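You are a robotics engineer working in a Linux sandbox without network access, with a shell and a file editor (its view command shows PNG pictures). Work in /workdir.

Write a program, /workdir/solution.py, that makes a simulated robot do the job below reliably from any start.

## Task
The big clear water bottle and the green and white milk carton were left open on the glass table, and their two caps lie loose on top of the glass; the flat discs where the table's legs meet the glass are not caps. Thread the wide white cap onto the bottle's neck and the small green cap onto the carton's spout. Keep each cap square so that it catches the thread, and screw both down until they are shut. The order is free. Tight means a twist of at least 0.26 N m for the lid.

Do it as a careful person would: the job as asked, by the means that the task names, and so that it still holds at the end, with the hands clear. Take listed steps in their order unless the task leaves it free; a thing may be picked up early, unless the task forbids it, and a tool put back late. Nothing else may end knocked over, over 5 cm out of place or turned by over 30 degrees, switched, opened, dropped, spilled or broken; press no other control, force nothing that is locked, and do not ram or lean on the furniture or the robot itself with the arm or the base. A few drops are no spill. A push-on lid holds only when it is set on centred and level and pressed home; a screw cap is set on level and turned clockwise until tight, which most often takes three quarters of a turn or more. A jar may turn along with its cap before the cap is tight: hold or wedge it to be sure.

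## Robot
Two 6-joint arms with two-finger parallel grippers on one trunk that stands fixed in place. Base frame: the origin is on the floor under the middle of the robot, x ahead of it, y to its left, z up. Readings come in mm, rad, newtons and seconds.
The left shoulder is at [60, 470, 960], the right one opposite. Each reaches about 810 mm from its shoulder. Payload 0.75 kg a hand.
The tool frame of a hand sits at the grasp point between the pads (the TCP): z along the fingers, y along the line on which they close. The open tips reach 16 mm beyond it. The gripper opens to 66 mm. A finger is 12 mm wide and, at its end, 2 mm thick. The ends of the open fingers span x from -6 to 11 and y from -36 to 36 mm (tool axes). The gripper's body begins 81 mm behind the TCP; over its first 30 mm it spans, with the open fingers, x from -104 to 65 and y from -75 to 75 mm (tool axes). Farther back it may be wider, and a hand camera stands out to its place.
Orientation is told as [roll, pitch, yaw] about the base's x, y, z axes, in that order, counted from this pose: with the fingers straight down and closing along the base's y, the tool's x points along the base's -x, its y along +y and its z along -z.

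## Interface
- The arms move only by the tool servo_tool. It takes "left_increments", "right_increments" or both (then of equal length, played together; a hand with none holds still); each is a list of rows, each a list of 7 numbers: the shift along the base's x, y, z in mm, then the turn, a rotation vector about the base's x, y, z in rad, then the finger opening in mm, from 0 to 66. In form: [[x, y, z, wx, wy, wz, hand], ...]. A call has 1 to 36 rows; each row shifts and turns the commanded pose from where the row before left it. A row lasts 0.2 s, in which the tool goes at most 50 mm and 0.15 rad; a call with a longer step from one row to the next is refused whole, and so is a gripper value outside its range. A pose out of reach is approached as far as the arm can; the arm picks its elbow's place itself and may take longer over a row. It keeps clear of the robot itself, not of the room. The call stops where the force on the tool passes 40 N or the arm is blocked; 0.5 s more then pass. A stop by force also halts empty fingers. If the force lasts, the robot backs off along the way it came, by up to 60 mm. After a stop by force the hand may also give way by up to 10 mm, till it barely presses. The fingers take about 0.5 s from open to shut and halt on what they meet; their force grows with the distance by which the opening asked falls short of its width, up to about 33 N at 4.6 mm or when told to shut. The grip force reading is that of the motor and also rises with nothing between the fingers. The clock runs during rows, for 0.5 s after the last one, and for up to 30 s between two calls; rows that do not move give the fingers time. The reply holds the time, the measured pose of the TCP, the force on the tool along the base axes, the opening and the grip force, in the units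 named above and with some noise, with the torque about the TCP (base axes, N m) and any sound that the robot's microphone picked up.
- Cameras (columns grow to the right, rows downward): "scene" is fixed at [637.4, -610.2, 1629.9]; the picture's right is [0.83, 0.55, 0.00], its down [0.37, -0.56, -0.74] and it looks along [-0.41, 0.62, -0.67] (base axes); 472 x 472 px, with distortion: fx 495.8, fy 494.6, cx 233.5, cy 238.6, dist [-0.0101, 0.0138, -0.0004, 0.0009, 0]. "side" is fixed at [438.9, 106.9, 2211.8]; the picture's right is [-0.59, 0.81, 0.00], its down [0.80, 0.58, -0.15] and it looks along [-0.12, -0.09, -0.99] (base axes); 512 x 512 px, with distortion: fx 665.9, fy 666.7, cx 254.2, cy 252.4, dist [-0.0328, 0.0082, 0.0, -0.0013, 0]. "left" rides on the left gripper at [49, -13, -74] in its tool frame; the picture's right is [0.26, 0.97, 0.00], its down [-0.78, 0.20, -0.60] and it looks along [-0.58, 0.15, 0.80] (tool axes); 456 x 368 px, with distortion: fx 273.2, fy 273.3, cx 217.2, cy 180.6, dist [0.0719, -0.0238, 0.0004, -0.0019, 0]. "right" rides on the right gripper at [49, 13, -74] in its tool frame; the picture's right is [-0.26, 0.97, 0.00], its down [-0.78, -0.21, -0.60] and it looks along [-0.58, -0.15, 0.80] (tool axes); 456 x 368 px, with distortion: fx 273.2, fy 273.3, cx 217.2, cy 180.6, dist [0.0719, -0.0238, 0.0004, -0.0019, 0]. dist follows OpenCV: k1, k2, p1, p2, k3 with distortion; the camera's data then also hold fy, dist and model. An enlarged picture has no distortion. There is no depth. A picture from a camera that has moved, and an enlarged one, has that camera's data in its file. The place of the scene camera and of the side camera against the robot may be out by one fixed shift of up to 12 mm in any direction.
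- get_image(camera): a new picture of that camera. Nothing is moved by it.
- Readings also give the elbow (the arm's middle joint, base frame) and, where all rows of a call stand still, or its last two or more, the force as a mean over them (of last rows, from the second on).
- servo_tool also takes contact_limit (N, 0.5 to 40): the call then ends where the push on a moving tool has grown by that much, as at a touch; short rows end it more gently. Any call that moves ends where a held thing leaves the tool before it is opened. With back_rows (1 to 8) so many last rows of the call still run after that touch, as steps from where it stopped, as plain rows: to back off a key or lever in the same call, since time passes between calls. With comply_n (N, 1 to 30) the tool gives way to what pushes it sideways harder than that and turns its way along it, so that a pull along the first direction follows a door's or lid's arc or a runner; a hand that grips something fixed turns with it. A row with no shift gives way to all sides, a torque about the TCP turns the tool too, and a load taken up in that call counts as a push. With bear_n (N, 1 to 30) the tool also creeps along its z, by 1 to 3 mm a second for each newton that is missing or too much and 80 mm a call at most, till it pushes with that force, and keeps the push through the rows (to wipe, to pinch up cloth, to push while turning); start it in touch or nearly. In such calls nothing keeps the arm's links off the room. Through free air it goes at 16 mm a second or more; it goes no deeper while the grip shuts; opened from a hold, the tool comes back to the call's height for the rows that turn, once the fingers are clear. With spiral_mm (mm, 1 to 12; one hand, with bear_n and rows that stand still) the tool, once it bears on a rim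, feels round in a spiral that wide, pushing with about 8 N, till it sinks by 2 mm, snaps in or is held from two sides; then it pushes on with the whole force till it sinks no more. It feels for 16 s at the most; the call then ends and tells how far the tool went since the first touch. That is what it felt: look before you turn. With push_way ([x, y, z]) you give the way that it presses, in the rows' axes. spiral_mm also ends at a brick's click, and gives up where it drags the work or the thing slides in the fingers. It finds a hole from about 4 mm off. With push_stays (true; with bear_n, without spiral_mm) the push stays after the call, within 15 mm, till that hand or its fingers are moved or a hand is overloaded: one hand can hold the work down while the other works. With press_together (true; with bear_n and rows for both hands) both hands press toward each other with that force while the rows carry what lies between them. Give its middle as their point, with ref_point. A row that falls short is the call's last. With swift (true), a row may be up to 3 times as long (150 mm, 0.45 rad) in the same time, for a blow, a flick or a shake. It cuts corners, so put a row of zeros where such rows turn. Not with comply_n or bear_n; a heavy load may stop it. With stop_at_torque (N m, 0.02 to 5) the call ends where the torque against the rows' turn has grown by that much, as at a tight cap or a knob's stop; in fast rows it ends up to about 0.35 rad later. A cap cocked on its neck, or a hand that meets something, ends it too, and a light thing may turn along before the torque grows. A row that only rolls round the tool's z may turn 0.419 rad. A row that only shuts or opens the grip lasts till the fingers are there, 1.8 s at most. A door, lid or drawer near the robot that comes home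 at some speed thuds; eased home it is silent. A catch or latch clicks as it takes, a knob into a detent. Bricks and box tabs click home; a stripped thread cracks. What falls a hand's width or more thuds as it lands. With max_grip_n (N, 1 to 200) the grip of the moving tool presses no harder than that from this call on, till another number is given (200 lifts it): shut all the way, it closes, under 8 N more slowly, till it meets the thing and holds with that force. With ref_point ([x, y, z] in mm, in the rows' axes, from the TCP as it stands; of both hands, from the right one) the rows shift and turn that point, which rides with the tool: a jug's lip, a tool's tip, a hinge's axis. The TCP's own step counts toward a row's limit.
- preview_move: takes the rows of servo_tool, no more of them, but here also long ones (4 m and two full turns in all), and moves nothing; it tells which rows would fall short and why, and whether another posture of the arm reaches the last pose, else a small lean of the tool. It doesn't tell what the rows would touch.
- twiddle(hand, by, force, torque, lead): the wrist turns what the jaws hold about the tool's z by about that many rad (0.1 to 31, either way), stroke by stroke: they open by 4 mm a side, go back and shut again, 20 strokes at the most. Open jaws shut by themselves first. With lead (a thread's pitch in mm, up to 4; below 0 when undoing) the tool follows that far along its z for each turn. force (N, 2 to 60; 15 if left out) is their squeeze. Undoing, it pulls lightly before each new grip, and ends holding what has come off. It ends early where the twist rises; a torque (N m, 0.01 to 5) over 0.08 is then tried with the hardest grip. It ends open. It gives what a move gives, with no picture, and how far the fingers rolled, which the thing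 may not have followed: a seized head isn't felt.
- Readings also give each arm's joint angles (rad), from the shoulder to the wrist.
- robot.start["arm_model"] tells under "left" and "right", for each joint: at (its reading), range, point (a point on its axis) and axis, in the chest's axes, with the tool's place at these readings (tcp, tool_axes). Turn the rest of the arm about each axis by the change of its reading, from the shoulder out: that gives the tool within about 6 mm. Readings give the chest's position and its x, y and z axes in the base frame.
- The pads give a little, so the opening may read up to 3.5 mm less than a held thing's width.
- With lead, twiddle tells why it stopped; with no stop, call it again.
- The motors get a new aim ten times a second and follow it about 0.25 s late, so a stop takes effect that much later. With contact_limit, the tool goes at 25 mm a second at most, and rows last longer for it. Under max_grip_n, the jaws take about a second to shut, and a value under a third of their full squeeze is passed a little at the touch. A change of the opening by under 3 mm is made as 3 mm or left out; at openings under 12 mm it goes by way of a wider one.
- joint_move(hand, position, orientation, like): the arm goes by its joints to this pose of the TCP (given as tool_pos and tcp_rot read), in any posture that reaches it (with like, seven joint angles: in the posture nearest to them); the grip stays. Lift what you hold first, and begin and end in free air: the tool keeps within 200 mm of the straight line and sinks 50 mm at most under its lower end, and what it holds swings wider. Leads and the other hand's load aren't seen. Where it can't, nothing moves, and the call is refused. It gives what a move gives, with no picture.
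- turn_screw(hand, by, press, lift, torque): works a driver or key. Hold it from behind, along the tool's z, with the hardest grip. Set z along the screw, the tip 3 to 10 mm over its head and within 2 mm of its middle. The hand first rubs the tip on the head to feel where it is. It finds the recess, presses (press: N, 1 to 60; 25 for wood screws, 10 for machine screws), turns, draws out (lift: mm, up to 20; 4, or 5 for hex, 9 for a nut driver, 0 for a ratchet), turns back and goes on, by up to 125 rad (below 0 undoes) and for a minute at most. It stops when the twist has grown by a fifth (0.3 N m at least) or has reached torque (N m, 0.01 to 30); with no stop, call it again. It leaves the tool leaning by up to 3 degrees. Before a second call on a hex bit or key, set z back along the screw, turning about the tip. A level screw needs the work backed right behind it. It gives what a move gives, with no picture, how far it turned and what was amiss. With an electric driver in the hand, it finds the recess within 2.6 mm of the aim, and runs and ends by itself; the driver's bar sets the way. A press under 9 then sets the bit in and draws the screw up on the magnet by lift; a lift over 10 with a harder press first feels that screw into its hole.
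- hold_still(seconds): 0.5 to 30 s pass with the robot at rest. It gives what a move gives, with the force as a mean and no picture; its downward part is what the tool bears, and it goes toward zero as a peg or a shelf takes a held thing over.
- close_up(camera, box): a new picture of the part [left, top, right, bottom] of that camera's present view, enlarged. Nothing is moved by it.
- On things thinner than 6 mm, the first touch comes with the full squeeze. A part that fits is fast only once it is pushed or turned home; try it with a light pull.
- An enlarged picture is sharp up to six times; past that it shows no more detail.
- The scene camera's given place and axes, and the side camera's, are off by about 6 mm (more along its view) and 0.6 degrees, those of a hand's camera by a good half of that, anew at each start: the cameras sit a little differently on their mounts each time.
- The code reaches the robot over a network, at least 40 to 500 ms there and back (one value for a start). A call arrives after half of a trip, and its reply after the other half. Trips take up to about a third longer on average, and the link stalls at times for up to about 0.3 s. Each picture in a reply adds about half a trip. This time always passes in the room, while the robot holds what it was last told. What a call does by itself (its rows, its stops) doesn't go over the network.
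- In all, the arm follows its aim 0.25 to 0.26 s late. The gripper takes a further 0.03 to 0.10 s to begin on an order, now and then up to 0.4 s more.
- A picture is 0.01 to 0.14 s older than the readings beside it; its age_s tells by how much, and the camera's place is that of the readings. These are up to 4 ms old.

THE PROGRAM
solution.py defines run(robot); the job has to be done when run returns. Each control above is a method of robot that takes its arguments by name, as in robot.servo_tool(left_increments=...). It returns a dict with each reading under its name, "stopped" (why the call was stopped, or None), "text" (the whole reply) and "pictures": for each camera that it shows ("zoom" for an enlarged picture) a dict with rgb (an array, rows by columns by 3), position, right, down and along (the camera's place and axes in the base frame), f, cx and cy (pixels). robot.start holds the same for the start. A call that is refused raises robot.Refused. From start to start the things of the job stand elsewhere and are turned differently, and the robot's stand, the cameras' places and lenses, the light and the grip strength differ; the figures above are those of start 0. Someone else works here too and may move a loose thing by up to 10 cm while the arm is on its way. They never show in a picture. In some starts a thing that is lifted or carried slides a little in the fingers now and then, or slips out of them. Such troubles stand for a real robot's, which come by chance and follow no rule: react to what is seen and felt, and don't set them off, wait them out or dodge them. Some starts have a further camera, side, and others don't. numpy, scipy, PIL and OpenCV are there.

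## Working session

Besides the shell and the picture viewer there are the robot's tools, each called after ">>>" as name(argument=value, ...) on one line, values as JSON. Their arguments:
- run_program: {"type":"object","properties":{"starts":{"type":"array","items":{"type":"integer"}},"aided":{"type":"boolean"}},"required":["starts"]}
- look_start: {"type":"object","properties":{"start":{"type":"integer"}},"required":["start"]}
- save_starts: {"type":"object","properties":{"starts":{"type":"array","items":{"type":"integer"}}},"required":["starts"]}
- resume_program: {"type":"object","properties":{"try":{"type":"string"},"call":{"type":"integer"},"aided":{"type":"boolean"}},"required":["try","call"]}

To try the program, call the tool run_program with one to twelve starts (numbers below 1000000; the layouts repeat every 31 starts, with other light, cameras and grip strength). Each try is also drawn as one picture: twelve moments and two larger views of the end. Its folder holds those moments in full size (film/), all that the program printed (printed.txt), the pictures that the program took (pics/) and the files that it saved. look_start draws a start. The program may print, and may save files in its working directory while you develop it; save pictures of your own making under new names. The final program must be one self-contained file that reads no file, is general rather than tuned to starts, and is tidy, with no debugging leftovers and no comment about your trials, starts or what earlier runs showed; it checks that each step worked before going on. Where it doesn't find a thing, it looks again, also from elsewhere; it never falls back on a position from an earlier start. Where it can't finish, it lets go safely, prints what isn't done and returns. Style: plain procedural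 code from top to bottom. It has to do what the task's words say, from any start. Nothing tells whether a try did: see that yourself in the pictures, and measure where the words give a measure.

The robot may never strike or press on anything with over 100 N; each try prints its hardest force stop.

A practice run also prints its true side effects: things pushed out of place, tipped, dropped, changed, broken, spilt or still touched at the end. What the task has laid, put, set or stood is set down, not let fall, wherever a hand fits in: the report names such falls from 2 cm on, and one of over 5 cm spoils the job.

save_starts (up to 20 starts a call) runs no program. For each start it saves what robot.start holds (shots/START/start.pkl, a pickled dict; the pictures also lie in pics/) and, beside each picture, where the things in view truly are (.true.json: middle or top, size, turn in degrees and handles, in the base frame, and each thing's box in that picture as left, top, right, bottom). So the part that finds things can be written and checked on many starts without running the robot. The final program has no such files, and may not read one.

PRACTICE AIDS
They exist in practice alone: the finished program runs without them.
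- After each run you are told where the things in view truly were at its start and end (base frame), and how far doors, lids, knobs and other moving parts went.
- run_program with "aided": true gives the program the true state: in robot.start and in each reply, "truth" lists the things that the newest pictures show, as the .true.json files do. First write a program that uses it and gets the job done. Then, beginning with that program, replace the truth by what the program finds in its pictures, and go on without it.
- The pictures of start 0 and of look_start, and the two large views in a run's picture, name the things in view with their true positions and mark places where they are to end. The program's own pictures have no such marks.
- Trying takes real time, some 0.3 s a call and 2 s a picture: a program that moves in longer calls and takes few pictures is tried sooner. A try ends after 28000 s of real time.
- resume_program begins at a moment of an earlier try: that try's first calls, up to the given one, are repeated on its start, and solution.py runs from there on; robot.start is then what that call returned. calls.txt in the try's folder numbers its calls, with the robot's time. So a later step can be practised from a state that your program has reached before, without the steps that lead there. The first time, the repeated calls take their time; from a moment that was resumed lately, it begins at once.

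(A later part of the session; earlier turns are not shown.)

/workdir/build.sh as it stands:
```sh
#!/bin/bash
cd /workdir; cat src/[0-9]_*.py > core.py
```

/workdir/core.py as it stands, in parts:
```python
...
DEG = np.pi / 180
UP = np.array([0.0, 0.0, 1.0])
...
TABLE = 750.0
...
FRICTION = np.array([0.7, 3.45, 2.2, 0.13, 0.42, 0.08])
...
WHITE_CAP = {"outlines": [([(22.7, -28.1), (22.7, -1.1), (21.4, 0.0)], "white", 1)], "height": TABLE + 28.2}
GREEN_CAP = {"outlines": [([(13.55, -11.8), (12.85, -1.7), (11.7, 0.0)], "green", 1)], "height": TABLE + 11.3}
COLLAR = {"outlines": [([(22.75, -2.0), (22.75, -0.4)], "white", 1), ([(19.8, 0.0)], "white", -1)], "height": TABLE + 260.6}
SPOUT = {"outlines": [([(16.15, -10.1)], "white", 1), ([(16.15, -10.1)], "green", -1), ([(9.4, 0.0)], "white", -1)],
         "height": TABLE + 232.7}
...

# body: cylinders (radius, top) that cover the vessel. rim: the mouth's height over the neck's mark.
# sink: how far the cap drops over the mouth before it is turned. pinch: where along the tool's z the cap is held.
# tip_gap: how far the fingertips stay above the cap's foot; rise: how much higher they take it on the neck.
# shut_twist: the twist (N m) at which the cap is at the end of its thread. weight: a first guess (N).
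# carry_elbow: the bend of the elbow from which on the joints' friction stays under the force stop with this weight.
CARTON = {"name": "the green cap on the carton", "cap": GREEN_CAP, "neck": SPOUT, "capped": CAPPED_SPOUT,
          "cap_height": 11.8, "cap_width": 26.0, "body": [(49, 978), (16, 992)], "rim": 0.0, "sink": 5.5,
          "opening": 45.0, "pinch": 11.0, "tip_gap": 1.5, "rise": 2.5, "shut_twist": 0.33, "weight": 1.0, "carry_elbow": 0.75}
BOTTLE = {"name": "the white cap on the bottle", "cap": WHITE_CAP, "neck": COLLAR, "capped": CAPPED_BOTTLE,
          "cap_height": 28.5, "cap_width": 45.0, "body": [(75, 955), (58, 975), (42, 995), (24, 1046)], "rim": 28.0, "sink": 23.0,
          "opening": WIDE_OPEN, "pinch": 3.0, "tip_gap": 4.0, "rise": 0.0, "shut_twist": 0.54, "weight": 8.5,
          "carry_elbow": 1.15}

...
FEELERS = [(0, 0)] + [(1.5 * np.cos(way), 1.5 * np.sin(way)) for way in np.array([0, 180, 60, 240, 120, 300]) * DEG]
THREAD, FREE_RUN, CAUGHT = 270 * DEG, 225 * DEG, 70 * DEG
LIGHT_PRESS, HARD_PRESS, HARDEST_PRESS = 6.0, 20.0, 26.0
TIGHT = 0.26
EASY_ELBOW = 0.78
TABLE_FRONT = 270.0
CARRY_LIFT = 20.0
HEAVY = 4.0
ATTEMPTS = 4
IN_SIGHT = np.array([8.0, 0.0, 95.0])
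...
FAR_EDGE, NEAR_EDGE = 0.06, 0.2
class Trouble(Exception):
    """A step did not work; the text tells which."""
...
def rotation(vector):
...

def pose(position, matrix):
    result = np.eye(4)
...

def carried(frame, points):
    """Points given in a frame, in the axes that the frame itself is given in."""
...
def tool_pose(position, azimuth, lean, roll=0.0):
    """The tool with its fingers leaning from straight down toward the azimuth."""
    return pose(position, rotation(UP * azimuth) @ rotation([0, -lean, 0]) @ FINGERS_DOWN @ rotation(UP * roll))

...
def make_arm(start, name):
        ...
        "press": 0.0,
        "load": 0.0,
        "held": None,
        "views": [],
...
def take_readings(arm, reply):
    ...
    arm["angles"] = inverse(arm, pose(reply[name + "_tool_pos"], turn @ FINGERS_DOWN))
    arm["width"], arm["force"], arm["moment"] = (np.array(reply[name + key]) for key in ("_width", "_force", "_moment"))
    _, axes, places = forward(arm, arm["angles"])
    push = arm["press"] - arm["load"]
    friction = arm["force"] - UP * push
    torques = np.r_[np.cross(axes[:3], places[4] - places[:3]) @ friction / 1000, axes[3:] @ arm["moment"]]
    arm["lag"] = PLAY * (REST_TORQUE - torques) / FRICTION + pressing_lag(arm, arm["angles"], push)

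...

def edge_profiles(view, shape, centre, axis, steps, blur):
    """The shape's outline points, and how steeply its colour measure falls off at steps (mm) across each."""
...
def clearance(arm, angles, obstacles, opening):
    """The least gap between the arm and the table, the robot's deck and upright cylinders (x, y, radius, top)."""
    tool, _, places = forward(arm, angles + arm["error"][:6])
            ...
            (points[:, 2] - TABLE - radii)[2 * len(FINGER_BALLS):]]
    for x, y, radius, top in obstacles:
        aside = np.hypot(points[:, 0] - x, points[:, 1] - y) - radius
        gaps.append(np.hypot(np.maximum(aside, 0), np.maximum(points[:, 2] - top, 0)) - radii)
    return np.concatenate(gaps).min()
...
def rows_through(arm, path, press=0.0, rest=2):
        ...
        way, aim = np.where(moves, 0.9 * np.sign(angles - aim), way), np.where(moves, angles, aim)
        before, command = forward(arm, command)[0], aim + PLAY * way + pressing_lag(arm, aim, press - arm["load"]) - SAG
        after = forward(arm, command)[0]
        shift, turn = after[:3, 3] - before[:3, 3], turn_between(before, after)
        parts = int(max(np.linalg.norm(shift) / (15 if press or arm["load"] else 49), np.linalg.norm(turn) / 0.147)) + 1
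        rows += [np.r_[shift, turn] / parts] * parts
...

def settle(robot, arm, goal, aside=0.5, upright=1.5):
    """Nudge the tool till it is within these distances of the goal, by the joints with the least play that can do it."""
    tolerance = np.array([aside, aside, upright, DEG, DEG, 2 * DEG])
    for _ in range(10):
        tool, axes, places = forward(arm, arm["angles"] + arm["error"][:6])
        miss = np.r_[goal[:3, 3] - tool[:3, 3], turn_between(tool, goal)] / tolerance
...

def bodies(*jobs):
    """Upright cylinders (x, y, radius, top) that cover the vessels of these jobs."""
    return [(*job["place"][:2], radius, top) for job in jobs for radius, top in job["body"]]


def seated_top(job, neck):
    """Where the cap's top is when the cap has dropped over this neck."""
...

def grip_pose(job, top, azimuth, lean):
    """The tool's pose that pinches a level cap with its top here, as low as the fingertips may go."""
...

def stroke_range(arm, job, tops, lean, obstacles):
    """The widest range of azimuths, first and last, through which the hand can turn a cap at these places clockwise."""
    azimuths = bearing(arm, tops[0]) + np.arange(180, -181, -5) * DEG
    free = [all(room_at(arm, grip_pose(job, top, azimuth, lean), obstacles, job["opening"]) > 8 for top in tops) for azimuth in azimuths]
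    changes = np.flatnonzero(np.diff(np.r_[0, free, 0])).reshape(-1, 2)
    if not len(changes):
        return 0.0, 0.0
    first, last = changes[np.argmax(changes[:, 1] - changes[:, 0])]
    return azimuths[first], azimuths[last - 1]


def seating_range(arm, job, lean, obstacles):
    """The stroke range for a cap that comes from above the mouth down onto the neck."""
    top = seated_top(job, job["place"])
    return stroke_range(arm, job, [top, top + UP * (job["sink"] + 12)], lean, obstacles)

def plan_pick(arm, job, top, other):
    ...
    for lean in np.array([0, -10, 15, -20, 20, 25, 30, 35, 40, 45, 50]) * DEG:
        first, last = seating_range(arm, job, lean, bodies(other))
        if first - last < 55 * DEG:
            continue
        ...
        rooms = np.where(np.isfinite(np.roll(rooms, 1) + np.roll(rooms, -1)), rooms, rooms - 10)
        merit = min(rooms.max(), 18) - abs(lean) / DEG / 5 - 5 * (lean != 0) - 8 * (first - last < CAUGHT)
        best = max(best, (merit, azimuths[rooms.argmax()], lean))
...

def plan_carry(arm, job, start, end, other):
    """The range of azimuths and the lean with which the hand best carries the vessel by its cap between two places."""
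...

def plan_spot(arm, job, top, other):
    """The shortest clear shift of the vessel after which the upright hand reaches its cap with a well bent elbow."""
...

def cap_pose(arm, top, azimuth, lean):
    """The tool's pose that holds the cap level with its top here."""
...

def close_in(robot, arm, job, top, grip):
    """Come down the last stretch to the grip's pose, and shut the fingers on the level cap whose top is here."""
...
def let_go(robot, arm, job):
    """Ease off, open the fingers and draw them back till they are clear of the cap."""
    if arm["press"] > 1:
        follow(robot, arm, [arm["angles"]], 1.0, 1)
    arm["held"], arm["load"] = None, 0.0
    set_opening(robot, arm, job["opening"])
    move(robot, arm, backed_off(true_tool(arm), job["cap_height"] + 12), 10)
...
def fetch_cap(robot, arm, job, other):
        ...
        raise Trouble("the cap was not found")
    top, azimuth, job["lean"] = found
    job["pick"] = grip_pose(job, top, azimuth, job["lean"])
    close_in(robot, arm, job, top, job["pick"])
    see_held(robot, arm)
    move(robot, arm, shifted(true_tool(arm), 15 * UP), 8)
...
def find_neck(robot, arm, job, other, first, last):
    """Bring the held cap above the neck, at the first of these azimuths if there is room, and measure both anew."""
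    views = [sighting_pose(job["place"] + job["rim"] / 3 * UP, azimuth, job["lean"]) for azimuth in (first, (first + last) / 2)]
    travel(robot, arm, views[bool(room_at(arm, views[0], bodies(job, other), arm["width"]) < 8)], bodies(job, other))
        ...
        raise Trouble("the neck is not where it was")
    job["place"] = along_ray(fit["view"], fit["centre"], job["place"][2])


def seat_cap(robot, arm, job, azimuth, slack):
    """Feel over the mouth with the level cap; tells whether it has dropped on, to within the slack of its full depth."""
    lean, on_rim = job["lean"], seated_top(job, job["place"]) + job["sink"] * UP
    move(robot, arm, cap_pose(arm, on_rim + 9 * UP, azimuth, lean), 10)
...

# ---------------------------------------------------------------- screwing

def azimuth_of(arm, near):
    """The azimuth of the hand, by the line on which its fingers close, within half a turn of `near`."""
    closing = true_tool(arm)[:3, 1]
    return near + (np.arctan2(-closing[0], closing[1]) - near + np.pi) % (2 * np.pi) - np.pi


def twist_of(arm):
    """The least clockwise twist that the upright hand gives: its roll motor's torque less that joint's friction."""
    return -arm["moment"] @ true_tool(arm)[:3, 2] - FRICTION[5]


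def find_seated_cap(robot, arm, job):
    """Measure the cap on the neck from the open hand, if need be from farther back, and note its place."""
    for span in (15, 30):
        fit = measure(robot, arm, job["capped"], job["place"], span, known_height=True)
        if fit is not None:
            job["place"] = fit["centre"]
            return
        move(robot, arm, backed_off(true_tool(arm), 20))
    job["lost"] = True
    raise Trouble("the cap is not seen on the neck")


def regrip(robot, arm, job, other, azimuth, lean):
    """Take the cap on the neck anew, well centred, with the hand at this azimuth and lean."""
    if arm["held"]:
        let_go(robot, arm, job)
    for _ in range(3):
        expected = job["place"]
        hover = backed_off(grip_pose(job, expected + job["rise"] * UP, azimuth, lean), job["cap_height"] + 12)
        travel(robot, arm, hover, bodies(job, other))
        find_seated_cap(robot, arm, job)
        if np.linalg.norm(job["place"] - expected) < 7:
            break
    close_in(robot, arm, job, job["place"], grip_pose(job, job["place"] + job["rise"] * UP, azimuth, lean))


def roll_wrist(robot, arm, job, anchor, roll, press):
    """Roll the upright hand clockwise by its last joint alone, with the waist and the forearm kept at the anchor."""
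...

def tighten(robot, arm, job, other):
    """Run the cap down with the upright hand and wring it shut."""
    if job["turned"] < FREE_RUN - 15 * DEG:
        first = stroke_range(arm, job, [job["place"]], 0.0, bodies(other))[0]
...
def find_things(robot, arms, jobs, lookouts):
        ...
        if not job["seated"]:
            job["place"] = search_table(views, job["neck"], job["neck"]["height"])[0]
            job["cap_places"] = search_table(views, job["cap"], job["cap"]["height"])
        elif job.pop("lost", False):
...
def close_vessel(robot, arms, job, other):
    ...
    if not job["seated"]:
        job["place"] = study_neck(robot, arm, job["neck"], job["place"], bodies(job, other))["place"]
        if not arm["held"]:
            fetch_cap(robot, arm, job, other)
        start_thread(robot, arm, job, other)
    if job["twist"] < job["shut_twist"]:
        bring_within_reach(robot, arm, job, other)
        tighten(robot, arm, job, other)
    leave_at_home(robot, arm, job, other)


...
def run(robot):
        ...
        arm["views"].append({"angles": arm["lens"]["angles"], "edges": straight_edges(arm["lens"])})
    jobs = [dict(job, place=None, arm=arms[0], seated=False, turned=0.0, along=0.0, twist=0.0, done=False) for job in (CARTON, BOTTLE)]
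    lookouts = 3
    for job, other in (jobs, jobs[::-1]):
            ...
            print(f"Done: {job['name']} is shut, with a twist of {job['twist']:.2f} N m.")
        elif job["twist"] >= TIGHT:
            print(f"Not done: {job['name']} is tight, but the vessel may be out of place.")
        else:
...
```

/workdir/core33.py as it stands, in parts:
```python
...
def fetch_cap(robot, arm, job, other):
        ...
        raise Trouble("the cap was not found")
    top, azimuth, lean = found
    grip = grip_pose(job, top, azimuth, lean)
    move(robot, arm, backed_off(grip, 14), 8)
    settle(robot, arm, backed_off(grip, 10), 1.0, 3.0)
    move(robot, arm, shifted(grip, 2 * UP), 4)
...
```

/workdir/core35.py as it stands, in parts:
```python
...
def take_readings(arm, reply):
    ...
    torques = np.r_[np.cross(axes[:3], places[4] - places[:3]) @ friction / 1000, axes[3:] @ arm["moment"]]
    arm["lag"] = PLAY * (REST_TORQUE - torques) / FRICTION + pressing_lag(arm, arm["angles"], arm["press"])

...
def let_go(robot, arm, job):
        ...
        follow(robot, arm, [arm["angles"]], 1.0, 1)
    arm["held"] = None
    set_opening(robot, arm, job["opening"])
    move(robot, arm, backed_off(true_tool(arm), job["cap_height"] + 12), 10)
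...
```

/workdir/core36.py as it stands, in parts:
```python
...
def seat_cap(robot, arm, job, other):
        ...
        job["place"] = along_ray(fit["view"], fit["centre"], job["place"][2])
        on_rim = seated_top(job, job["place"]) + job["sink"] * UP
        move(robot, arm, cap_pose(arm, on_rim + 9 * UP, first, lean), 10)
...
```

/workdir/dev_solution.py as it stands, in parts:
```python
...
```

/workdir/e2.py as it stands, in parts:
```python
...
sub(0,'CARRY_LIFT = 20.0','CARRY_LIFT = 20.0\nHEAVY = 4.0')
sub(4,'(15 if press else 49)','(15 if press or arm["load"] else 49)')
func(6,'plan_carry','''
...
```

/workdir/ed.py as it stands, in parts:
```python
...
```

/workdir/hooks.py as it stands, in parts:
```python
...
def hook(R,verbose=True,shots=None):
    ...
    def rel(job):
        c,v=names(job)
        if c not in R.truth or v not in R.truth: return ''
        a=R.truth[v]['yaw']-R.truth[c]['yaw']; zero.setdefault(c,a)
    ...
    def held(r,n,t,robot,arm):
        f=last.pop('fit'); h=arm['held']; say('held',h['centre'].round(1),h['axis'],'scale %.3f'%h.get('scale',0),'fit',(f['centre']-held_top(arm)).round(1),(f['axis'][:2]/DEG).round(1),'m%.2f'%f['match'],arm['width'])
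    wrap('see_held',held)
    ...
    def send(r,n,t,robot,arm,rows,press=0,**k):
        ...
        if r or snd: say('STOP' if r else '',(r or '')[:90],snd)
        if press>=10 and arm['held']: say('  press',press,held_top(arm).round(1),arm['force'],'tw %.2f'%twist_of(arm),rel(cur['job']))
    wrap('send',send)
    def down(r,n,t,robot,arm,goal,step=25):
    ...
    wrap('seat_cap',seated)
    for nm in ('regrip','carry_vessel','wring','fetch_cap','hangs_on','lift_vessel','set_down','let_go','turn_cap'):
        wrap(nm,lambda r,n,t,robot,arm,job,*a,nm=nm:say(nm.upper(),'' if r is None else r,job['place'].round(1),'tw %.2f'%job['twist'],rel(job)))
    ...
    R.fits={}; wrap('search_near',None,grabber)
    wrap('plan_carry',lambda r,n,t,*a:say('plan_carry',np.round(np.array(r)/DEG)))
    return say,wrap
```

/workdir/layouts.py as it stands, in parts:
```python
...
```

```bash
cd /workdir; cp -r src old/src39; cat > e3.py <<'EOF'
from ed import *
sub(0,'''# shut_twist: the twist (N m) at which the cap is at the end of its thread. weight: a first guess (N).
# carry_elbow: the bend of the elbow from which on the joints' friction stays under the force stop with this weight.
''','''# shut_twist: the twist (N m) at the end of the thread. boxy: the top is square. light: one hand may lift the vessel.
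''')
sub(0,'''"shut_twist": 0.33, "weight": 1.0, "carry_elbow": 0.75}''','''"shut_twist": 0.29, "boxy": True, "light": True}''')
sub(0,'''"shut_twist": 0.54, "weight": 8.5,
          "carry_elbow": 1.15}''','''"shut_twist": 0.52, "boxy": False, "light": False}
BOX_TOP = TABLE + 221.0''')
sub(0,'''THREAD, FREE_RUN, CAUGHT = 270 * DEG, 225 * DEG, 70 * DEG
LIGHT_PRESS, HARD_PRESS, HARDEST_PRESS = 6.0, 20.0, 26.0
TIGHT = 0.26
EASY_ELBOW = 0.78
TABLE_FRONT = 270.0
CARRY_LIFT = 20.0
HEAVY = 4.0
''','''THREAD, FREE_RUN, CAUGHT = 270 * DEG, 240 * DEG, 70 * DEG
THREAD_DEPTH = 3.0
EASED, LIGHT_PRESS, HARD_PRESS, HARDEST_PRESS = 2.0, 6.0, 22.0, 27.0
TIGHT = 0.26
EASY_ELBOW = 1.0
TEST_LIFT = 18.0
''')
sub(1,'''        "load": 0.0,
''','')
sub(1,'''    arm["width"], arm["force"], arm["moment"] = (np.array(reply[name + key]) for key in ("_width", "_force", "_moment"))
    _, axes, places = forward(arm, arm["angles"])
    push = arm["press"] - arm["load"]
    friction = arm["force"] - UP * push
''','''    for key in ("width", "grasp_force", "force", "moment"):
        arm[key] = np.array(reply[f"{name}_{key}"])
    _, axes, places = forward(arm, arm["angles"])
    friction = arm["force"] - UP * arm["press"]
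''')
sub(1,'''arm["angles"], push)''','''arm["angles"], arm["press"])''')
sub(1,'''def pose(position, matrix):''','''def wrapped(angle, period=2 * np.pi):
    return (angle + period / 2) % period - period / 2


def pose(position, matrix):''')
sub(2,'''def edge_profiles(''','''def square_facing(view, middle):
    """Which way the sides of a level green square about this middle face, up to quarter turns; None where it is not seen."""
    steps = np.arange(-55, 55.1, 0.5)
    pixels = project(view, middle + square_grid(steps, *np.eye(3)[:2])).reshape(len(steps), -1, 2)
    from_above = cv2.GaussianBlur(sample(np.where(view["free"] > 0.5, view["green"], np.nan), pixels), (0, 0), 1.5)
    slope_x, slope_y = np.nan_to_num(np.gradient(from_above))
    steep = (np.hypot(slope_x, slope_y) / 0.03) ** 4
    weight = steep / (steep + 1) * (np.abs(np.hypot(*np.meshgrid(steps, steps)) - 40) < 14)
    votes = np.histogram(np.arctan2(slope_y, slope_x) % (90 * DEG), 90, (0, 90 * DEG), weights=weight)[0]
    ways = (np.arange(90) + 0.5) * DEG
    votes = np.exp(20 * (np.cos(4 * (ways[:, None] - ways)) - 1)) @ votes
    return ways[votes.argmax()] if votes.max() > 450 else None


def edge_profiles(''')
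sub(4,'press - arm["load"])','press)')
sub(4,'15 if press or arm["load"] else 49','15 if press else 49')
sub(4,'''def settle(robot, arm, goal, aside=0.5, upright=1.5):''','''def settle(robot, arm, goal, aside, upright):''')
sub(4,'''    for _ in range(10):
        tool, axes''','''    for _ in range(8):
        tool, axes''')
func(6,'stroke_range','''
def stroke_range(arm, job, tops, lean, obstacles):
    """The first and last azimuth of the longest clockwise stroke with a cap at these places, and the elbow's best bend in it.

    The stroke begins where the elbow is well bent, since the arm makes no fine moves when it is stretched.
    """
    azimuths = bearing(arm, tops[0]) + np.arange(180, -181, -5) * DEG
    free = [all(room_at(arm, grip_pose(job, top, azimuth, lean), obstacles, job["opening"]) > 8 for top in tops) for azimuth in azimuths]
    changes = np.flatnonzero(np.diff(np.r_[0, free, 0])).reshape(-1, 2)
    if not len(changes):
        return 0.0, 0.0, 0.0
    azimuths = azimuths[slice(*changes[np.argmax(changes[:, 1] - changes[:, 0])])]
    elbows = np.array([readings_at(arm, grip_pose(job, tops[0], azimuth, lean))[2] for azimuth in azimuths])
    return azimuths[np.argmax(elbows >= min(EASY_ELBOW, elbows.max() - 0.05))], azimuths[-1], elbows.max()
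''')
sub(6,'''        first, last = seating_range(arm, job, lean, bodies(other))
        if first - last < 55 * DEG:''','''        first, last, elbow = seating_range(arm, job, lean, bodies(other))
        if first - last < (CAUGHT if job["light"] else 30 * DEG):''')
sub(6,''' - 5 * (lean != 0) - 8 * (first - last < CAUGHT)''',''' - 5 * (lean != 0) - 60 * max(EASY_ELBOW + 0.05 - elbow, 0)''')
func(6,'plan_carry','')
func(6,'plan_spot','''
def plan_strokes(arm, job, other):
    """The first and last azimuth and the lean of the strokes that turn the seated cap, as upright as the elbow allows."""
    choices = []
    for lean in np.array([0, 15, 20, 25, 30, 35, 40, 45, 50, 55]) * DEG:
        first, last, elbow = stroke_range(arm, job, [job["place"] + job["rise"] * UP], lean, bodies(other))
        merit = min(elbow, 1.15) + min(first - last, 85 * DEG) / 2 + 0.25 * (lean == 0) - lean / 5
        if first - last >= 30 * DEG:
            choices.append((merit, first, last, lean))
    if not choices:
        raise Trouble("the cap on the neck is out of reach")
    return max(choices)[1:]
''')
func(7,'cap_pose','''
def cap_pose(arm, top, azimuth):
    """The tool's pose that holds the cap level with its top here."""
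    turn = tool_pose(top, azimuth, arm["held"]["lean"])[:3, :3]
    turn = rotation(np.cross(turn @ arm["held"]["axis"], UP)) @ turn
    return pose(top - turn @ arm["held"]["centre"], turn)
''')
func(7,'close_in','''
def close_in(robot, arm, job, top, grip, lean):
    """Come down the last stretch to the grip's pose, and shut the fingers on the level cap whose top is here.

    Where the fingertips touch down before they are in place, the grip is taken a little higher.
    """
    move(robot, arm, backed_off(grip, 14), 8)
    settle(robot, arm, backed_off(grip, 10), 1.5, 3.0)
    for rise in (0.0, 2.0, 4.0):
        move(robot, arm, shifted(grip, (rise + 2) * UP), 4)
        if settle(robot, arm, shifted(grip, rise * UP), 0.7, 0.9):
            break
        miss = true_tool(arm)[:3, 3] - grip[:3, 3]
        if np.linalg.norm(miss[:2]) < 1.3 and abs(miss[2]) < rise + 2.5:
            break
    set_opening(robot, arm, 0.0)
    if abs(arm["width"] - job["cap_width"]) > 4:
        raise Trouble("the fingers did not shut on the cap")
    tool = np.linalg.inv(true_tool(arm))
    arm["held"] = {"shape": job["cap"], "width": job["cap_width"], "lean": lean,
                   "centre": carried(tool, top) * [1, 0, 1], "axis": tool[:3, :3] @ UP}
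''')
sub(7,'''    arm["held"], arm["load"] = None, 0.0
''','''    arm["held"] = None
''')
sub(7,'''    if arm["press"] > 1:
        follow(robot, arm, [arm["angles"]], 1.0, 1)''','''    if arm["press"] > EASED:
        follow(robot, arm, [arm["angles"]], EASED / 2, 1)''')
sub(7,'''    top, azimuth, job["lean"] = found
    job["pick"] = grip_pose(job, top, azimuth, job["lean"])
    close_in(robot, arm, job, top, job["pick"])
''','''    top, azimuth, lean = found
    job["pick"] = grip_pose(job, top, azimuth, lean)
    close_in(robot, arm, job, top, job["pick"], lean)
''')
sub(7,'''azimuth, job["lean"]) for azimuth in (first, (first + last) / 2)]''','''azimuth, arm["held"]["lean"]) for azimuth in (first, (first + last) / 2)]''')
sub(7,'''    job["place"] = along_ray(fit["view"], fit["centre"], job["place"][2])
''','''    job["place"] = along_ray(fit["view"], fit["centre"], job["place"][2])
    if job["boxy"]:
        job["facing"] = square_facing(fit["view"], np.r_[job["place"][:2], BOX_TOP])
''')
sub(7,'''    lean, on_rim = job["lean"], seated_top''','''    on_rim = seated_top''')
s=open('src/7_caps.py').read()
a=s.index('def seat_cap'); s=s[:a]+s[a:].replace('azimuth, lean)','azimuth)'); open('src/7_caps.py','w').write(s)
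open('src/8_screw.py','w').write('''

# ---------------------------------------------------------------- screwing

def azimuth_of(arm):
    """The azimuth of the hand, by the line on which its fingers close."""
    closing = true_tool(arm)[:3, 1]
    return np.arctan2(-closing[0], closing[1])


def twist_of(arm):
    """The clockwise twist that the turning hand gives: what its motors give about the vertical, less their friction."""
    wrist_axis = forward(arm, arm["angles"])[1][4]
    return arm["moment"][2] - FRICTION[5] - FRICTION[4] * abs(wrist_axis[2])


def find_seated_cap(robot, arm, job):
    """Measure the cap on the neck from the open hand, if need be from farther back, and note its place."""
    guess = np.r_[job["place"][:2], job["home"][2] - THREAD_DEPTH * min(job["turned"] / THREAD, 1)]
    for span in (15, 30):
        fit = measure(robot, arm, job["capped"], guess, span, known_height=True)
        if fit is not None:
            job["place"] = fit["centre"]
            return
        move(robot, arm, backed_off(true_tool(arm), 20))
    job["lost"] = True
    raise Trouble("the cap is not seen on the neck")


def regrip(robot, arm, job, other, azimuth, lean):
    """Take the cap on the neck anew, well centred, with the hand at this azimuth and lean."""
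    if arm["held"]:
        let_go(robot, arm, job)
    for _ in range(3):
        expected = job["place"]
        hover = backed_off(grip_pose(job, expected + job["rise"] * UP, azimuth, lean), job["cap_height"] + 12)
        travel(robot, arm, hover, bodies(job, other))
        find_seated_cap(robot, arm, job)
        if np.linalg.norm(job["place"] - expected) < 7:
            break
    close_in(robot, arm, job, job["place"], grip_pose(job, job["place"] + job["rise"] * UP, azimuth, lean), lean)


def seen_turn(robot, arm, job, expected):
    """How far the vessel has turned clockwise since the last look, where a square top shows it; else as expected."""
    middle = np.r_[job["place"][:2], BOX_TOP]
    view = look_closely(robot, arm, middle, 55) if job["boxy"] else None
    before, job["facing"] = job["facing"], view and square_facing(view, middle)
    if before is None or job["facing"] is None:
        return expected
    return expected + wrapped(before - job["facing"] - expected, 90 * DEG)


def turn_step(robot, arm, job, anchor, angle, press):
    """Turn the held cap clockwise about its own axis, and note how much of the turn was the vessel's; gives the hand's turn.

    The upright hand rolls its last joint alone, with the waist and the forearm kept at the anchor.
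    """
    before, parts = azimuth_of(arm), np.linspace(0, angle, int(abs(angle) / (4 * DEG)) + 2)[1:]
    if arm["held"]["lean"] == 0:
        path = [np.where([1, 0, 0, 1, 0, 0], anchor, arm["angles"]) + np.eye(6)[5] * part for part in parts]
    else:
        top = np.r_[job["place"][:2], held_top(arm)[2]]
        path = [readings_at(arm, cap_pose(arm, top, before - part)) for part in parts]
    send(robot, arm, rows_through(arm, path, press, 1), press)
    if arm["width"] < job["cap_width"] - 5:
        raise Trouble("the fingers slipped off the cap")
    made = wrapped(before - azimuth_of(arm))
    if angle:
        strained = press > LIGHT_PRESS and twist_of(arm) > 0.7 * job["shut_twist"]
        along = seen_turn(robot, arm, job, made if angle < 0 else strained * np.clip(job["turned"] + made - THREAD, 0, made))
        job.update(turned=job["turned"] + made - along, along=job["along"] + along, strain=job["strain"] + strained * made)
    return made


def turn_cap(robot, arm, job, angle, press):
    """Turn the held cap by this angle in a few steps."""
    anchor = arm["angles"]
    for steps in range(int(abs(angle) / (36 * DEG)) + 1, 0, -1):
        angle -= turn_step(robot, arm, job, anchor, np.clip(angle / steps, -40 * DEG, 40 * DEG), press)
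    job["place"] = np.r_[held_top(arm)[:2], job["place"][2]]


def hangs_on(robot, arm, job):
    """Lift the held cap a little; tells whether the neck's white ring has come up with it."""
    resting = held_top(arm)[2]
    move(robot, arm, shifted(true_tool(arm), TEST_LIFT * UP), 5)
    top, (radius, depth) = held_top(arm), job["capped"]["outlines"][-1][0][0]
    view = look_closely(robot, arm, top + (depth - TEST_LIFT / 2) * UP, 2 * radius + TEST_LIFT)
    directions = {"white": edge_directions(view, "white", max(0.4 * pixel_scale(view, top), 0.8), NEAR_EDGE)}
    drops = np.arange(-2, top[2] - resting + 3, 0.5)
    ring = {"outlines": [([(radius, depth)], "white", 1)]}
    scores = [outline_scores(view, ring, top - drop * UP, square_grid(np.arange(-3, 3.1, 0.5), *np.eye(3)[:2]), UP, directions).max()
              for drop in drops]
    return drops[np.argmax(scores)] < drops[-1] / 2


def set_down(robot, arm, job):
    """Lower the vessel that hangs on the held cap straight down onto the glass."""
    drop = held_top(arm)[2] - job["place"][2]
    if drop > 6:
        move(robot, arm, shifted(true_tool(arm), (4 - drop) * UP), 4)
    drop = max(held_top(arm)[2] - job["place"][2], 0)
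    follow(robot, arm, straight_line(arm, true_tool(arm), shifted(true_tool(arm), -drop * UP), 2), EASED)
    job["place"] = held_top(arm)


def start_thread(robot, arm, job, other):
    """Set the held cap on the neck and give it its first turn. From then on the job's place is the cap's top.

    A light vessel is lifted by the cap before the fingers open, to prove that the thread has caught.
    """
    first, last, _ = seating_range(arm, job, arm["held"]["lean"], bodies(other))
    if first == last:
        put_back(robot, arm, job, other)
        raise Trouble("the neck cannot be reached with this grip")
    for slack in (2.5, 3.5, 5.0):
        find_neck(robot, arm, job, other, first, last)
        neck = job["place"]
        if not seat_cap(robot, arm, job, first, slack):
            continue
        job.update(seated=True, place=held_top(arm), home=seated_top(job, neck), turned=0.0)
        turn_cap(robot, arm, job, min(first - last, CAUGHT + 10 * DEG if job["light"] else FREE_RUN), LIGHT_PRESS)
        if not job["light"]:
            return
        job["place"] = held_top(arm)
        if hangs_on(robot, arm, job):
            set_down(robot, arm, job)
            return
        job.update(seated=False, place=neck)
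    raise Trouble("the cap does not go onto the neck")


def wring(robot, arm, job, room):
    """Press the vessel hard onto the glass and turn the cap on, by `room` at most, till it has long stood the full twist.

    The press stays within what the fingers hold, and the stroke ends where they slide down the cap all the same.
    """
    anchor, height, most = arm["angles"], held_top(arm)[2], 1.05 * arm["grasp_force"]
    for _ in range(30):
        if held_top(arm)[2] > height + 3:
            move(robot, arm, shifted(true_tool(arm), (height - held_top(arm)[2]) * UP), 3)
        press = min(np.interp(job["strain"], [28 * DEG, 56 * DEG], [HARD_PRESS, HARDEST_PRESS]), most)
        if arm["press"] < 0.9 * press:
            turn_step(robot, arm, job, anchor, 0.0, min(arm["press"] + press / 2, press))
            continue
        room -= turn_step(robot, arm, job, anchor, min(np.clip(THREAD - 15 * DEG - job["turned"], 7 * DEG, 20 * DEG), room), press)
        job["twist"] = max(job["twist"], twist_of(arm) if arm["press"] else 0.0)
        at_end = job["turned"] > THREAD - 3 * DEG
        job["shut"] = job["strain"] > (30 if at_end else 60) * DEG or job["twist"] > job["shut_twist"] + 0.15 + 0.1 * (not at_end)
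        if job["shut"] or room < 3 * DEG or held_top(arm)[2] < height - 3.5:
            break
    job["place"] = np.r_[held_top(arm)[:2], job["place"][2]]


def tighten(robot, arm, job, other):
    """Run the cap down in strokes and wring it shut. The leaning hand wrings while its elbow unbends, which it does smoothly."""
    for _ in range(9):
        if job["shut"]:
            return
        first, last, lean = plan_strokes(arm, job, other)
        if job["turned"] < FREE_RUN - 15 * DEG:
            regrip(robot, arm, job, other, first, lean)
            turn_cap(robot, arm, job, min(first - last, FREE_RUN - job["turned"]), LIGHT_PRESS)
        else:
            first = min(first, max(bearing(arm, job["place"]) + (8 if lean else 40) * DEG, last + 45 * DEG))
            regrip(robot, arm, job, other, first, lean)
            wring(robot, arm, job, min(first - last, 100 * DEG))
    if not job["shut"]:
        raise Trouble("the cap does not get tight")


def leave_as_found(robot, arm, job, other):
    """Turn the vessel back by its tight cap as far as it has turned along, let go, and check its place."""
    for _ in range(3):
        if abs(job["along"]) < 10 * DEG:
            break
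        first, last, lean = plan_strokes(arm, job, other)
        if not arm["held"] or (first - azimuth_of(arm)) % (2 * np.pi) < min(job["along"], 30 * DEG):
            regrip(robot, arm, job, other, max(first - job["along"], last), lean)
        turn_step(robot, arm, job, arm["angles"], 0.0, EASED)
        turn_cap(robot, arm, job, -min(job["along"], (first + 5 * DEG - azimuth_of(arm)) % (2 * np.pi)), EASED)
    if arm["held"]:
        let_go(robot, arm, job)
        find_seated_cap(robot, arm, job)
        job["along"] += seen_turn(robot, arm, job, 0.0)
    if abs(job["along"]) > 20 * DEG:
        raise Trouble("the vessel is not turned back")
''')
sub(9,'''    if job["twist"] < job["shut_twist"]:
        bring_within_reach(robot, arm, job, other)
        tighten(robot, arm, job, other)
    leave_at_home(robot, arm, job, other)
''','''    tighten(robot, arm, job, other)
    leave_as_found(robot, arm, job, other)
''')
sub(9,'''    jobs = [dict(job, place=None, arm=arms[0], seated=False, turned=0.0, along=0.0, twist=0.0, done=False) for job in (CARTON, BOTTLE)]
''','''    jobs = [dict(job, arm=arms[0], place=None, facing=None, seated=False, shut=False, done=False,
                 turned=0.0, along=0.0, strain=0.0, twist=0.0) for job in (CARTON, BOTTLE)]
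''')
sub(9,'''        elif job["twist"] >= TIGHT:
            print(f"Not done: {job['name']} is tight, but the vessel may be out of place.")''','''        elif job["shut"] and job["twist"] >= TIGHT:
            print(f"Not done: {job['name']} is tight, but the vessel may not stand as it stood.")''')
EOF
python3 e3.py && ./build.sh && python3 -m pyflakes core.py 2>/dev/null; python3 -c "import core"; grep -n 'load\|job\["lean"\]\|CARRY' core.py
cat > t_plan.py <<'EOF'
from layouts import *
from tap import load
from core import *
import sys
np.set_printoptions(precision=0,suppress=True)
st=load('036_start1')[0][2]; arms=[make_arm(st,h) for h in('left','right')]
for i in (map(int,sys.argv[1:]) if sys.argv[1:] else (0,1,2,3,4,5,6,12,18,26,27,29)):
    T=layout(i)
    c=dict(CARTON,place=np.r_[T['carton'][:2],SPOUT['height']],cap_places=[np.r_[T['gc'][:2],GREEN_CAP['height']]],seated=False)
    b=dict(BOTTLE,place=np.r_[T['bottle'][:2],COLLAR['height']],cap_places=[np.r_[T['wc'][:2],WHITE_CAP['height']]],seated=False)
    out=f'{i}'
    for job,other in ((c,b),(b,c)):
        (m,az,lean),k=max((plan_pick(a,job,job['cap_places'][0],other),k) for k,a in enumerate(arms)); arm=arms[k]
        f,l,e=seating_range(arm,job,lean,bodies(other)); top=seated_top(job,job['place']); B=bearing(arm,top)
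        out+=f' | {arm["name"][0]} m{m:.0f} room{pick_room(arm,job,job["cap_places"][0],az,lean,bodies(c,b)):.0f} lean{lean/DEG:.0f} {(f-B)/DEG:.0f}..{(l-B)/DEG:.0f} e{readings_at(arm,grip_pose(job,top,f,lean))[2]:.2f}'
        f,l,le=plan_strokes(arm,dict(job,place=top),other); out+=f' strokes lean{le/DEG:.0f} {(f-B)/DEG:.0f}..{(l-B)/DEG:.0f} e{readings_at(arm,grip_pose(job,top,B,le))[2]:.2f}'
    print(out)
EOF
time python3 t_plan.py
```

```text
0 | l m11 room30 lean-10 165..40 e1.09 strokes lean0 165..-165 e0.87 | r m5 room32 lean40 20..-45 e1.01 strokes lean45 30..-60 e1.18
1 | l m9 room33 lean20 35..-80 e1.01 strokes lean25 45..-85 e1.21 | r m7 room49 lean30 20..-55 e1.02 strokes lean35 35..-70 e1.18
2 | l m4 room13 lean-20 165..-15 e1.63 strokes lean0 165..-165 e1.31 | l m5 room16 lean30 20..-55 e1.02 strokes lean35 35..-70 e1.18
3 | l m10 room32 lean15 40..-95 e1.00 strokes lean20 50..-100 e1.20 | r m5 room32 lean40 20..-45 e1.01 strokes lean45 30..-60 e1.18
4 | l m11 room30 lean-10 165..-165 e1.14 strokes lean0 165..-165 e0.92 | l m5 room16 lean30 20..-55 e1.02 strokes lean35 35..-70 e1.18
5 | l m5 room17 lean35 145..-160 e1.02 strokes lean0 165..-165 e1.46 | r m1 room24 lean45 15..-35 e0.95 strokes lean55 30..-50 e1.20
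6 | l m18 room28 lean0 165..-165 e1.23 strokes lean0 165..-165 e1.23 | l m7 room28 lean30 20..-55 e1.02 strokes lean35 35..-65 e1.17
12 | l m10 room32 lean15 50..-100 e1.01 strokes lean20 60..-105 e1.24 | l m5 room16 lean30 20..-55 e1.02 strokes lean35 35..-70 e1.18
18 | l m18 room19 lean0 165..-165 e1.34 strokes lean0 165..-165 e1.34 | l m4 room26 lean30 20..-45 e0.95 strokes lean40 40..-65 e1.22
26 | l m4 room13 lean-20 165..-20 e1.56 strokes lean0 165..-165 e1.23 | r m5 room32 lean40 20..-45 e1.01 strokes lean45 30..-60 e1.18
27 | l m10 room22 lean15 45..-100 e1.02 strokes lean20 55..-105 e1.23 | r m5 room32 lean40 20..-45 e1.01 strokes lean45 30..-60 e1.18
29 | l m-8 room1 lean-20 170..-170 e1.83 strokes lean0 165..-165 e1.54 | l m8 room52 lean25 30..-60 e1.00 strokes lean30 40..-75 e1.19
real	0m15.159s
user	0m15.298s
sys	0m0.046s
```

```bash
cd /workdir; cat > e3.py <<'EOF'
from ed import *
sub(0,'''# body: cylinders (radius, top) that cover the vessel. rim''','''# body: upright prisms (half side of a square, rounding, top) that cover the vessel.
# rim''')
sub(0,'''"body": [(49, 978), (16, 992)]''','''"body": [(30, 6, 978), (0, 16, 992)]''')
sub(0,'''"body": [(75, 955), (58, 975), (42, 995), (24, 1046)], "rim": 28.0, "sink": 23.0,
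          "opening"''','''"body": [(0, 75, 955), (0, 58, 975), (0, 42, 995), (0, 24, 1046)],
          "rim": 28.0, "sink": 23.0, "opening"''')
sub(0,'''"rise": 0.0, "shut_twist": 0.52''','''"rise": 0.0,
          "shut_twist": 0.52''')
sub(4,'''the robot's deck and upright cylinders (x, y, radius, top)."""''','''the robot's deck and upright prisms."""''')
sub(4,'''    for x, y, radius, top in obstacles:
        aside = np.hypot(points[:, 0] - x, points[:, 1] - y) - radius
''','''    for place, turn, half, rounding, top in obstacles:
        aside = np.linalg.norm(np.maximum(np.abs((points - place) @ turn[:, :2]) - half, 0), axis=1) - rounding
''')
func(6,'bodies','''
def bodies(*jobs):
    """Upright prisms (place, axes, half side, rounding, top) that cover the vessels; round ones where it is not known how they face."""
    return [(job["place"], np.eye(3), 0, rounding + half * 2 ** 0.5, top) if job["facing"] is None
            else (job["place"], rotation(UP * job["facing"]), half, rounding, top) for job in jobs for half, rounding, top in job["body"]]
''')
sub(9,'''bodies(job, other))["place"]
''','''bodies(job, other))["place"]
        seen_turn(robot, arm, job, 0.0)
''')
sub(9,'''            job["place"] = search_table(views, job["neck"], job["neck"]["height"])[0]
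''','''            job["place"], job["facing"] = search_table(views, job["neck"], job["neck"]["height"])[0], None
''')
s=open('hooks.py').read()
s=s.replace("for nm in ('regrip','carry_vessel','wring','fetch_cap','hangs_on','lift_vessel','set_down','let_go','turn_cap'):","for nm in ('regrip','wring','fetch_cap','hangs_on','set_down','let_go','turn_cap','leave_as_found'):")
s=s.replace("""    wrap('plan_carry',lambda r,n,t,*a:say('plan_carry',np.round(np.array(r)/DEG)))""","""    wrap('plan_strokes',lambda r,n,t,*a:say('plan_strokes',np.round(np.array(r)/DEG)))
    wrap('turn_step',lambda r,n,t,robot,arm,job,anchor,angle,press:say('  step %.0f/%.0f press %.0f'%(r/DEG,angle/DEG,press),held_top(arm).round(1),arm['force'].round(),'e%.2f tw %.2f strain %.0f'%(arm['angles'][2],twist_of(arm),job['strain']/DEG),rel(job)))""")
s=s.replace("""        if press>=10 and arm['held']: say('  press',press,held_top(arm).round(1),arm['force'],'tw %.2f'%twist_of(arm),rel(cur['job']))
""","")
s=s.replace("""turned {job.get('turned',0)/DEG:.0f} \"""","""turned {job.get('turned',0)/DEG:.0f} along {job['along']/DEG:.0f} \"""")
s=s.replace("if c not in R.truth or v not in R.truth: return ''","if c not in R.truth or v not in R.truth: return f\"turned {job['turned']/DEG:.0f} along {job['along']/DEG:.0f}\"")
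s=s.replace("last.pop('fit'); h=arm['held']","last.pop('fit'); h=arm['held']").replace("'m%.2f'%f['match'],arm['width'])","'m%.2f'%f['match'],arm['width'],arm['grasp_force'])")
open('hooks.py','w').write(s)
s=open('t_plan.py').read()
s=s.replace("SPOUT['height']],","SPOUT['height']],facing=T['carton'][2]*DEG,").replace("COLLAR['height']],","COLLAR['height']],facing=None,")
open('t_plan.py','w').write(s)
EOF
python3 e3.py && ./build.sh && time python3 t_plan.py 2 5 19 26 29 8 11 | cut -c1-200; cp dev_solution.py solution.py; cp core.py core42.py
```

```text
2 | l m6 room13 lean-10 165..-165 e1.47 strokes lean0 165..-165 e1.31 | l m5 room16 lean30 20..-55 e1.02 strokes lean35 35..-70 e1.18
5 | l m8 room17 lean-20 170..-170 e1.76 strokes lean0 165..-165 e1.46 | r m1 room24 lean45 15..-35 e0.95 strokes lean55 30..-50 e1.20
19 | l m13 room13 lean0 165..-165 e1.33 strokes lean0 165..-165 e1.33 | l m5 room16 lean30 20..-55 e1.02 strokes lean35 35..-70 e1.18
26 | l m8 room8 lean0 165..-165 e1.23 strokes lean0 165..-165 e1.23 | r m5 room32 lean40 20..-45 e1.01 strokes lean45 30..-60 e1.18
29 | l m3 room12 lean-20 170..-170 e1.83 strokes lean0 165..-165 e1.54 | l m8 room52 lean25 30..-60 e1.00 strokes lean30 40..-75 e1.19
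8 | l m18 room20 lean0 165..-165 e1.45 strokes lean0 165..-165 e1.45 | r m7 room49 lean30 20..-55 e1.02 strokes lean35 35..-70 e1.18
11 | l m18 room20 lean0 165..-165 e1.26 strokes lean0 165..-165 e1.26 | r m5 room32 lean40 20..-45 e1.01 strokes lean45 30..-60 e1.18
real	0m16.587s
user	0m16.372s
sys	0m0.062s
```

>>> run_program(starts=[29,1,5], aided=true)

```text
start 29: the program ran to its end; ended at 433 s after 265 calls; force stops 0; side effects: none; picture: runs/042_start29/film.png
truly, at the start (base frame, mm): big water bottle middle [491.0, 150.0, 894.0], turned 160.0 degrees; milk carton middle [332.0, 225.0, 866.0], turned 150.0 degrees; lid middle [290.0, 150.0, 755.0], turned -90.0 degrees
truly, at the end (base frame, mm): big water bottle middle [489.0, 144.0, 894.0], turned 169.0 degrees; milk carton middle [332.0, 217.0, 866.0], turned 147.0 degrees; lid middle [332.0, 217.0, 981.0], turned 77.0 degrees; lid middle [489.0, 144.0, 1027.0], turned 83.0 degrees
Done: the green cap on the carton is shut, with a twist of 0.29 N m.
Done: the white cap on the bottle is shut, with a twist of 0.61 N m.

start 1: the program ran to its end; ended at 389 s after 271 calls; force stops 0; side effects: none; picture: runs/042_start1/film.png
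truly, at the start (base frame, mm): big water bottle middle [430.0, -50.0, 894.0], turned -90.0 degrees; milk carton middle [480.0, 134.0, 866.0], turned 97.0 degrees; lid middle [310.0, -180.0, 764.0], turned -90.0 degrees; lid middle [290.0, 50.0, 755.0], turned -90.0 degrees
truly, at the end (base frame, mm): big water bottle middle [431.0, -43.0, 894.0], turned -96.0 degrees; milk carton middle [472.0, 144.0, 866.0], turned 96.0 degrees; lid middle [472.0, 144.0, 981.0], turned 104.0 degrees
Done: the green cap on the carton is shut, with a twist of 0.30 N m.
Done: the white cap on the bottle is shut, with a twist of 0.65 N m.

start 5: the program ran to its end; ended at 458 s after 301 calls; force stops 0; side effects: none; picture: runs/042_start5/film.png
truly, at the start (base frame, mm): big water bottle middle [480.0, 0.0, 894.0], turned -90.0 degrees; milk carton middle [331.0, 195.0, 866.0], turned 5.0 degrees; lid middle [340.0, 100.0, 755.0], turned -90.0 degrees
truly, at the end (base frame, mm): big water bottle middle [479.0, -1.0, 894.0], turned -91.0 degrees; milk carton middle [337.0, 196.0, 866.0], turned 4.0 degrees; lid middle [337.0, 196.0, 981.0], turned -107.0 degrees
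Done: the green cap on the carton is shut, with a twist of 0.35 N m.
Done: the white cap on the bottle is shut, with a twist of 0.49 N m.
```

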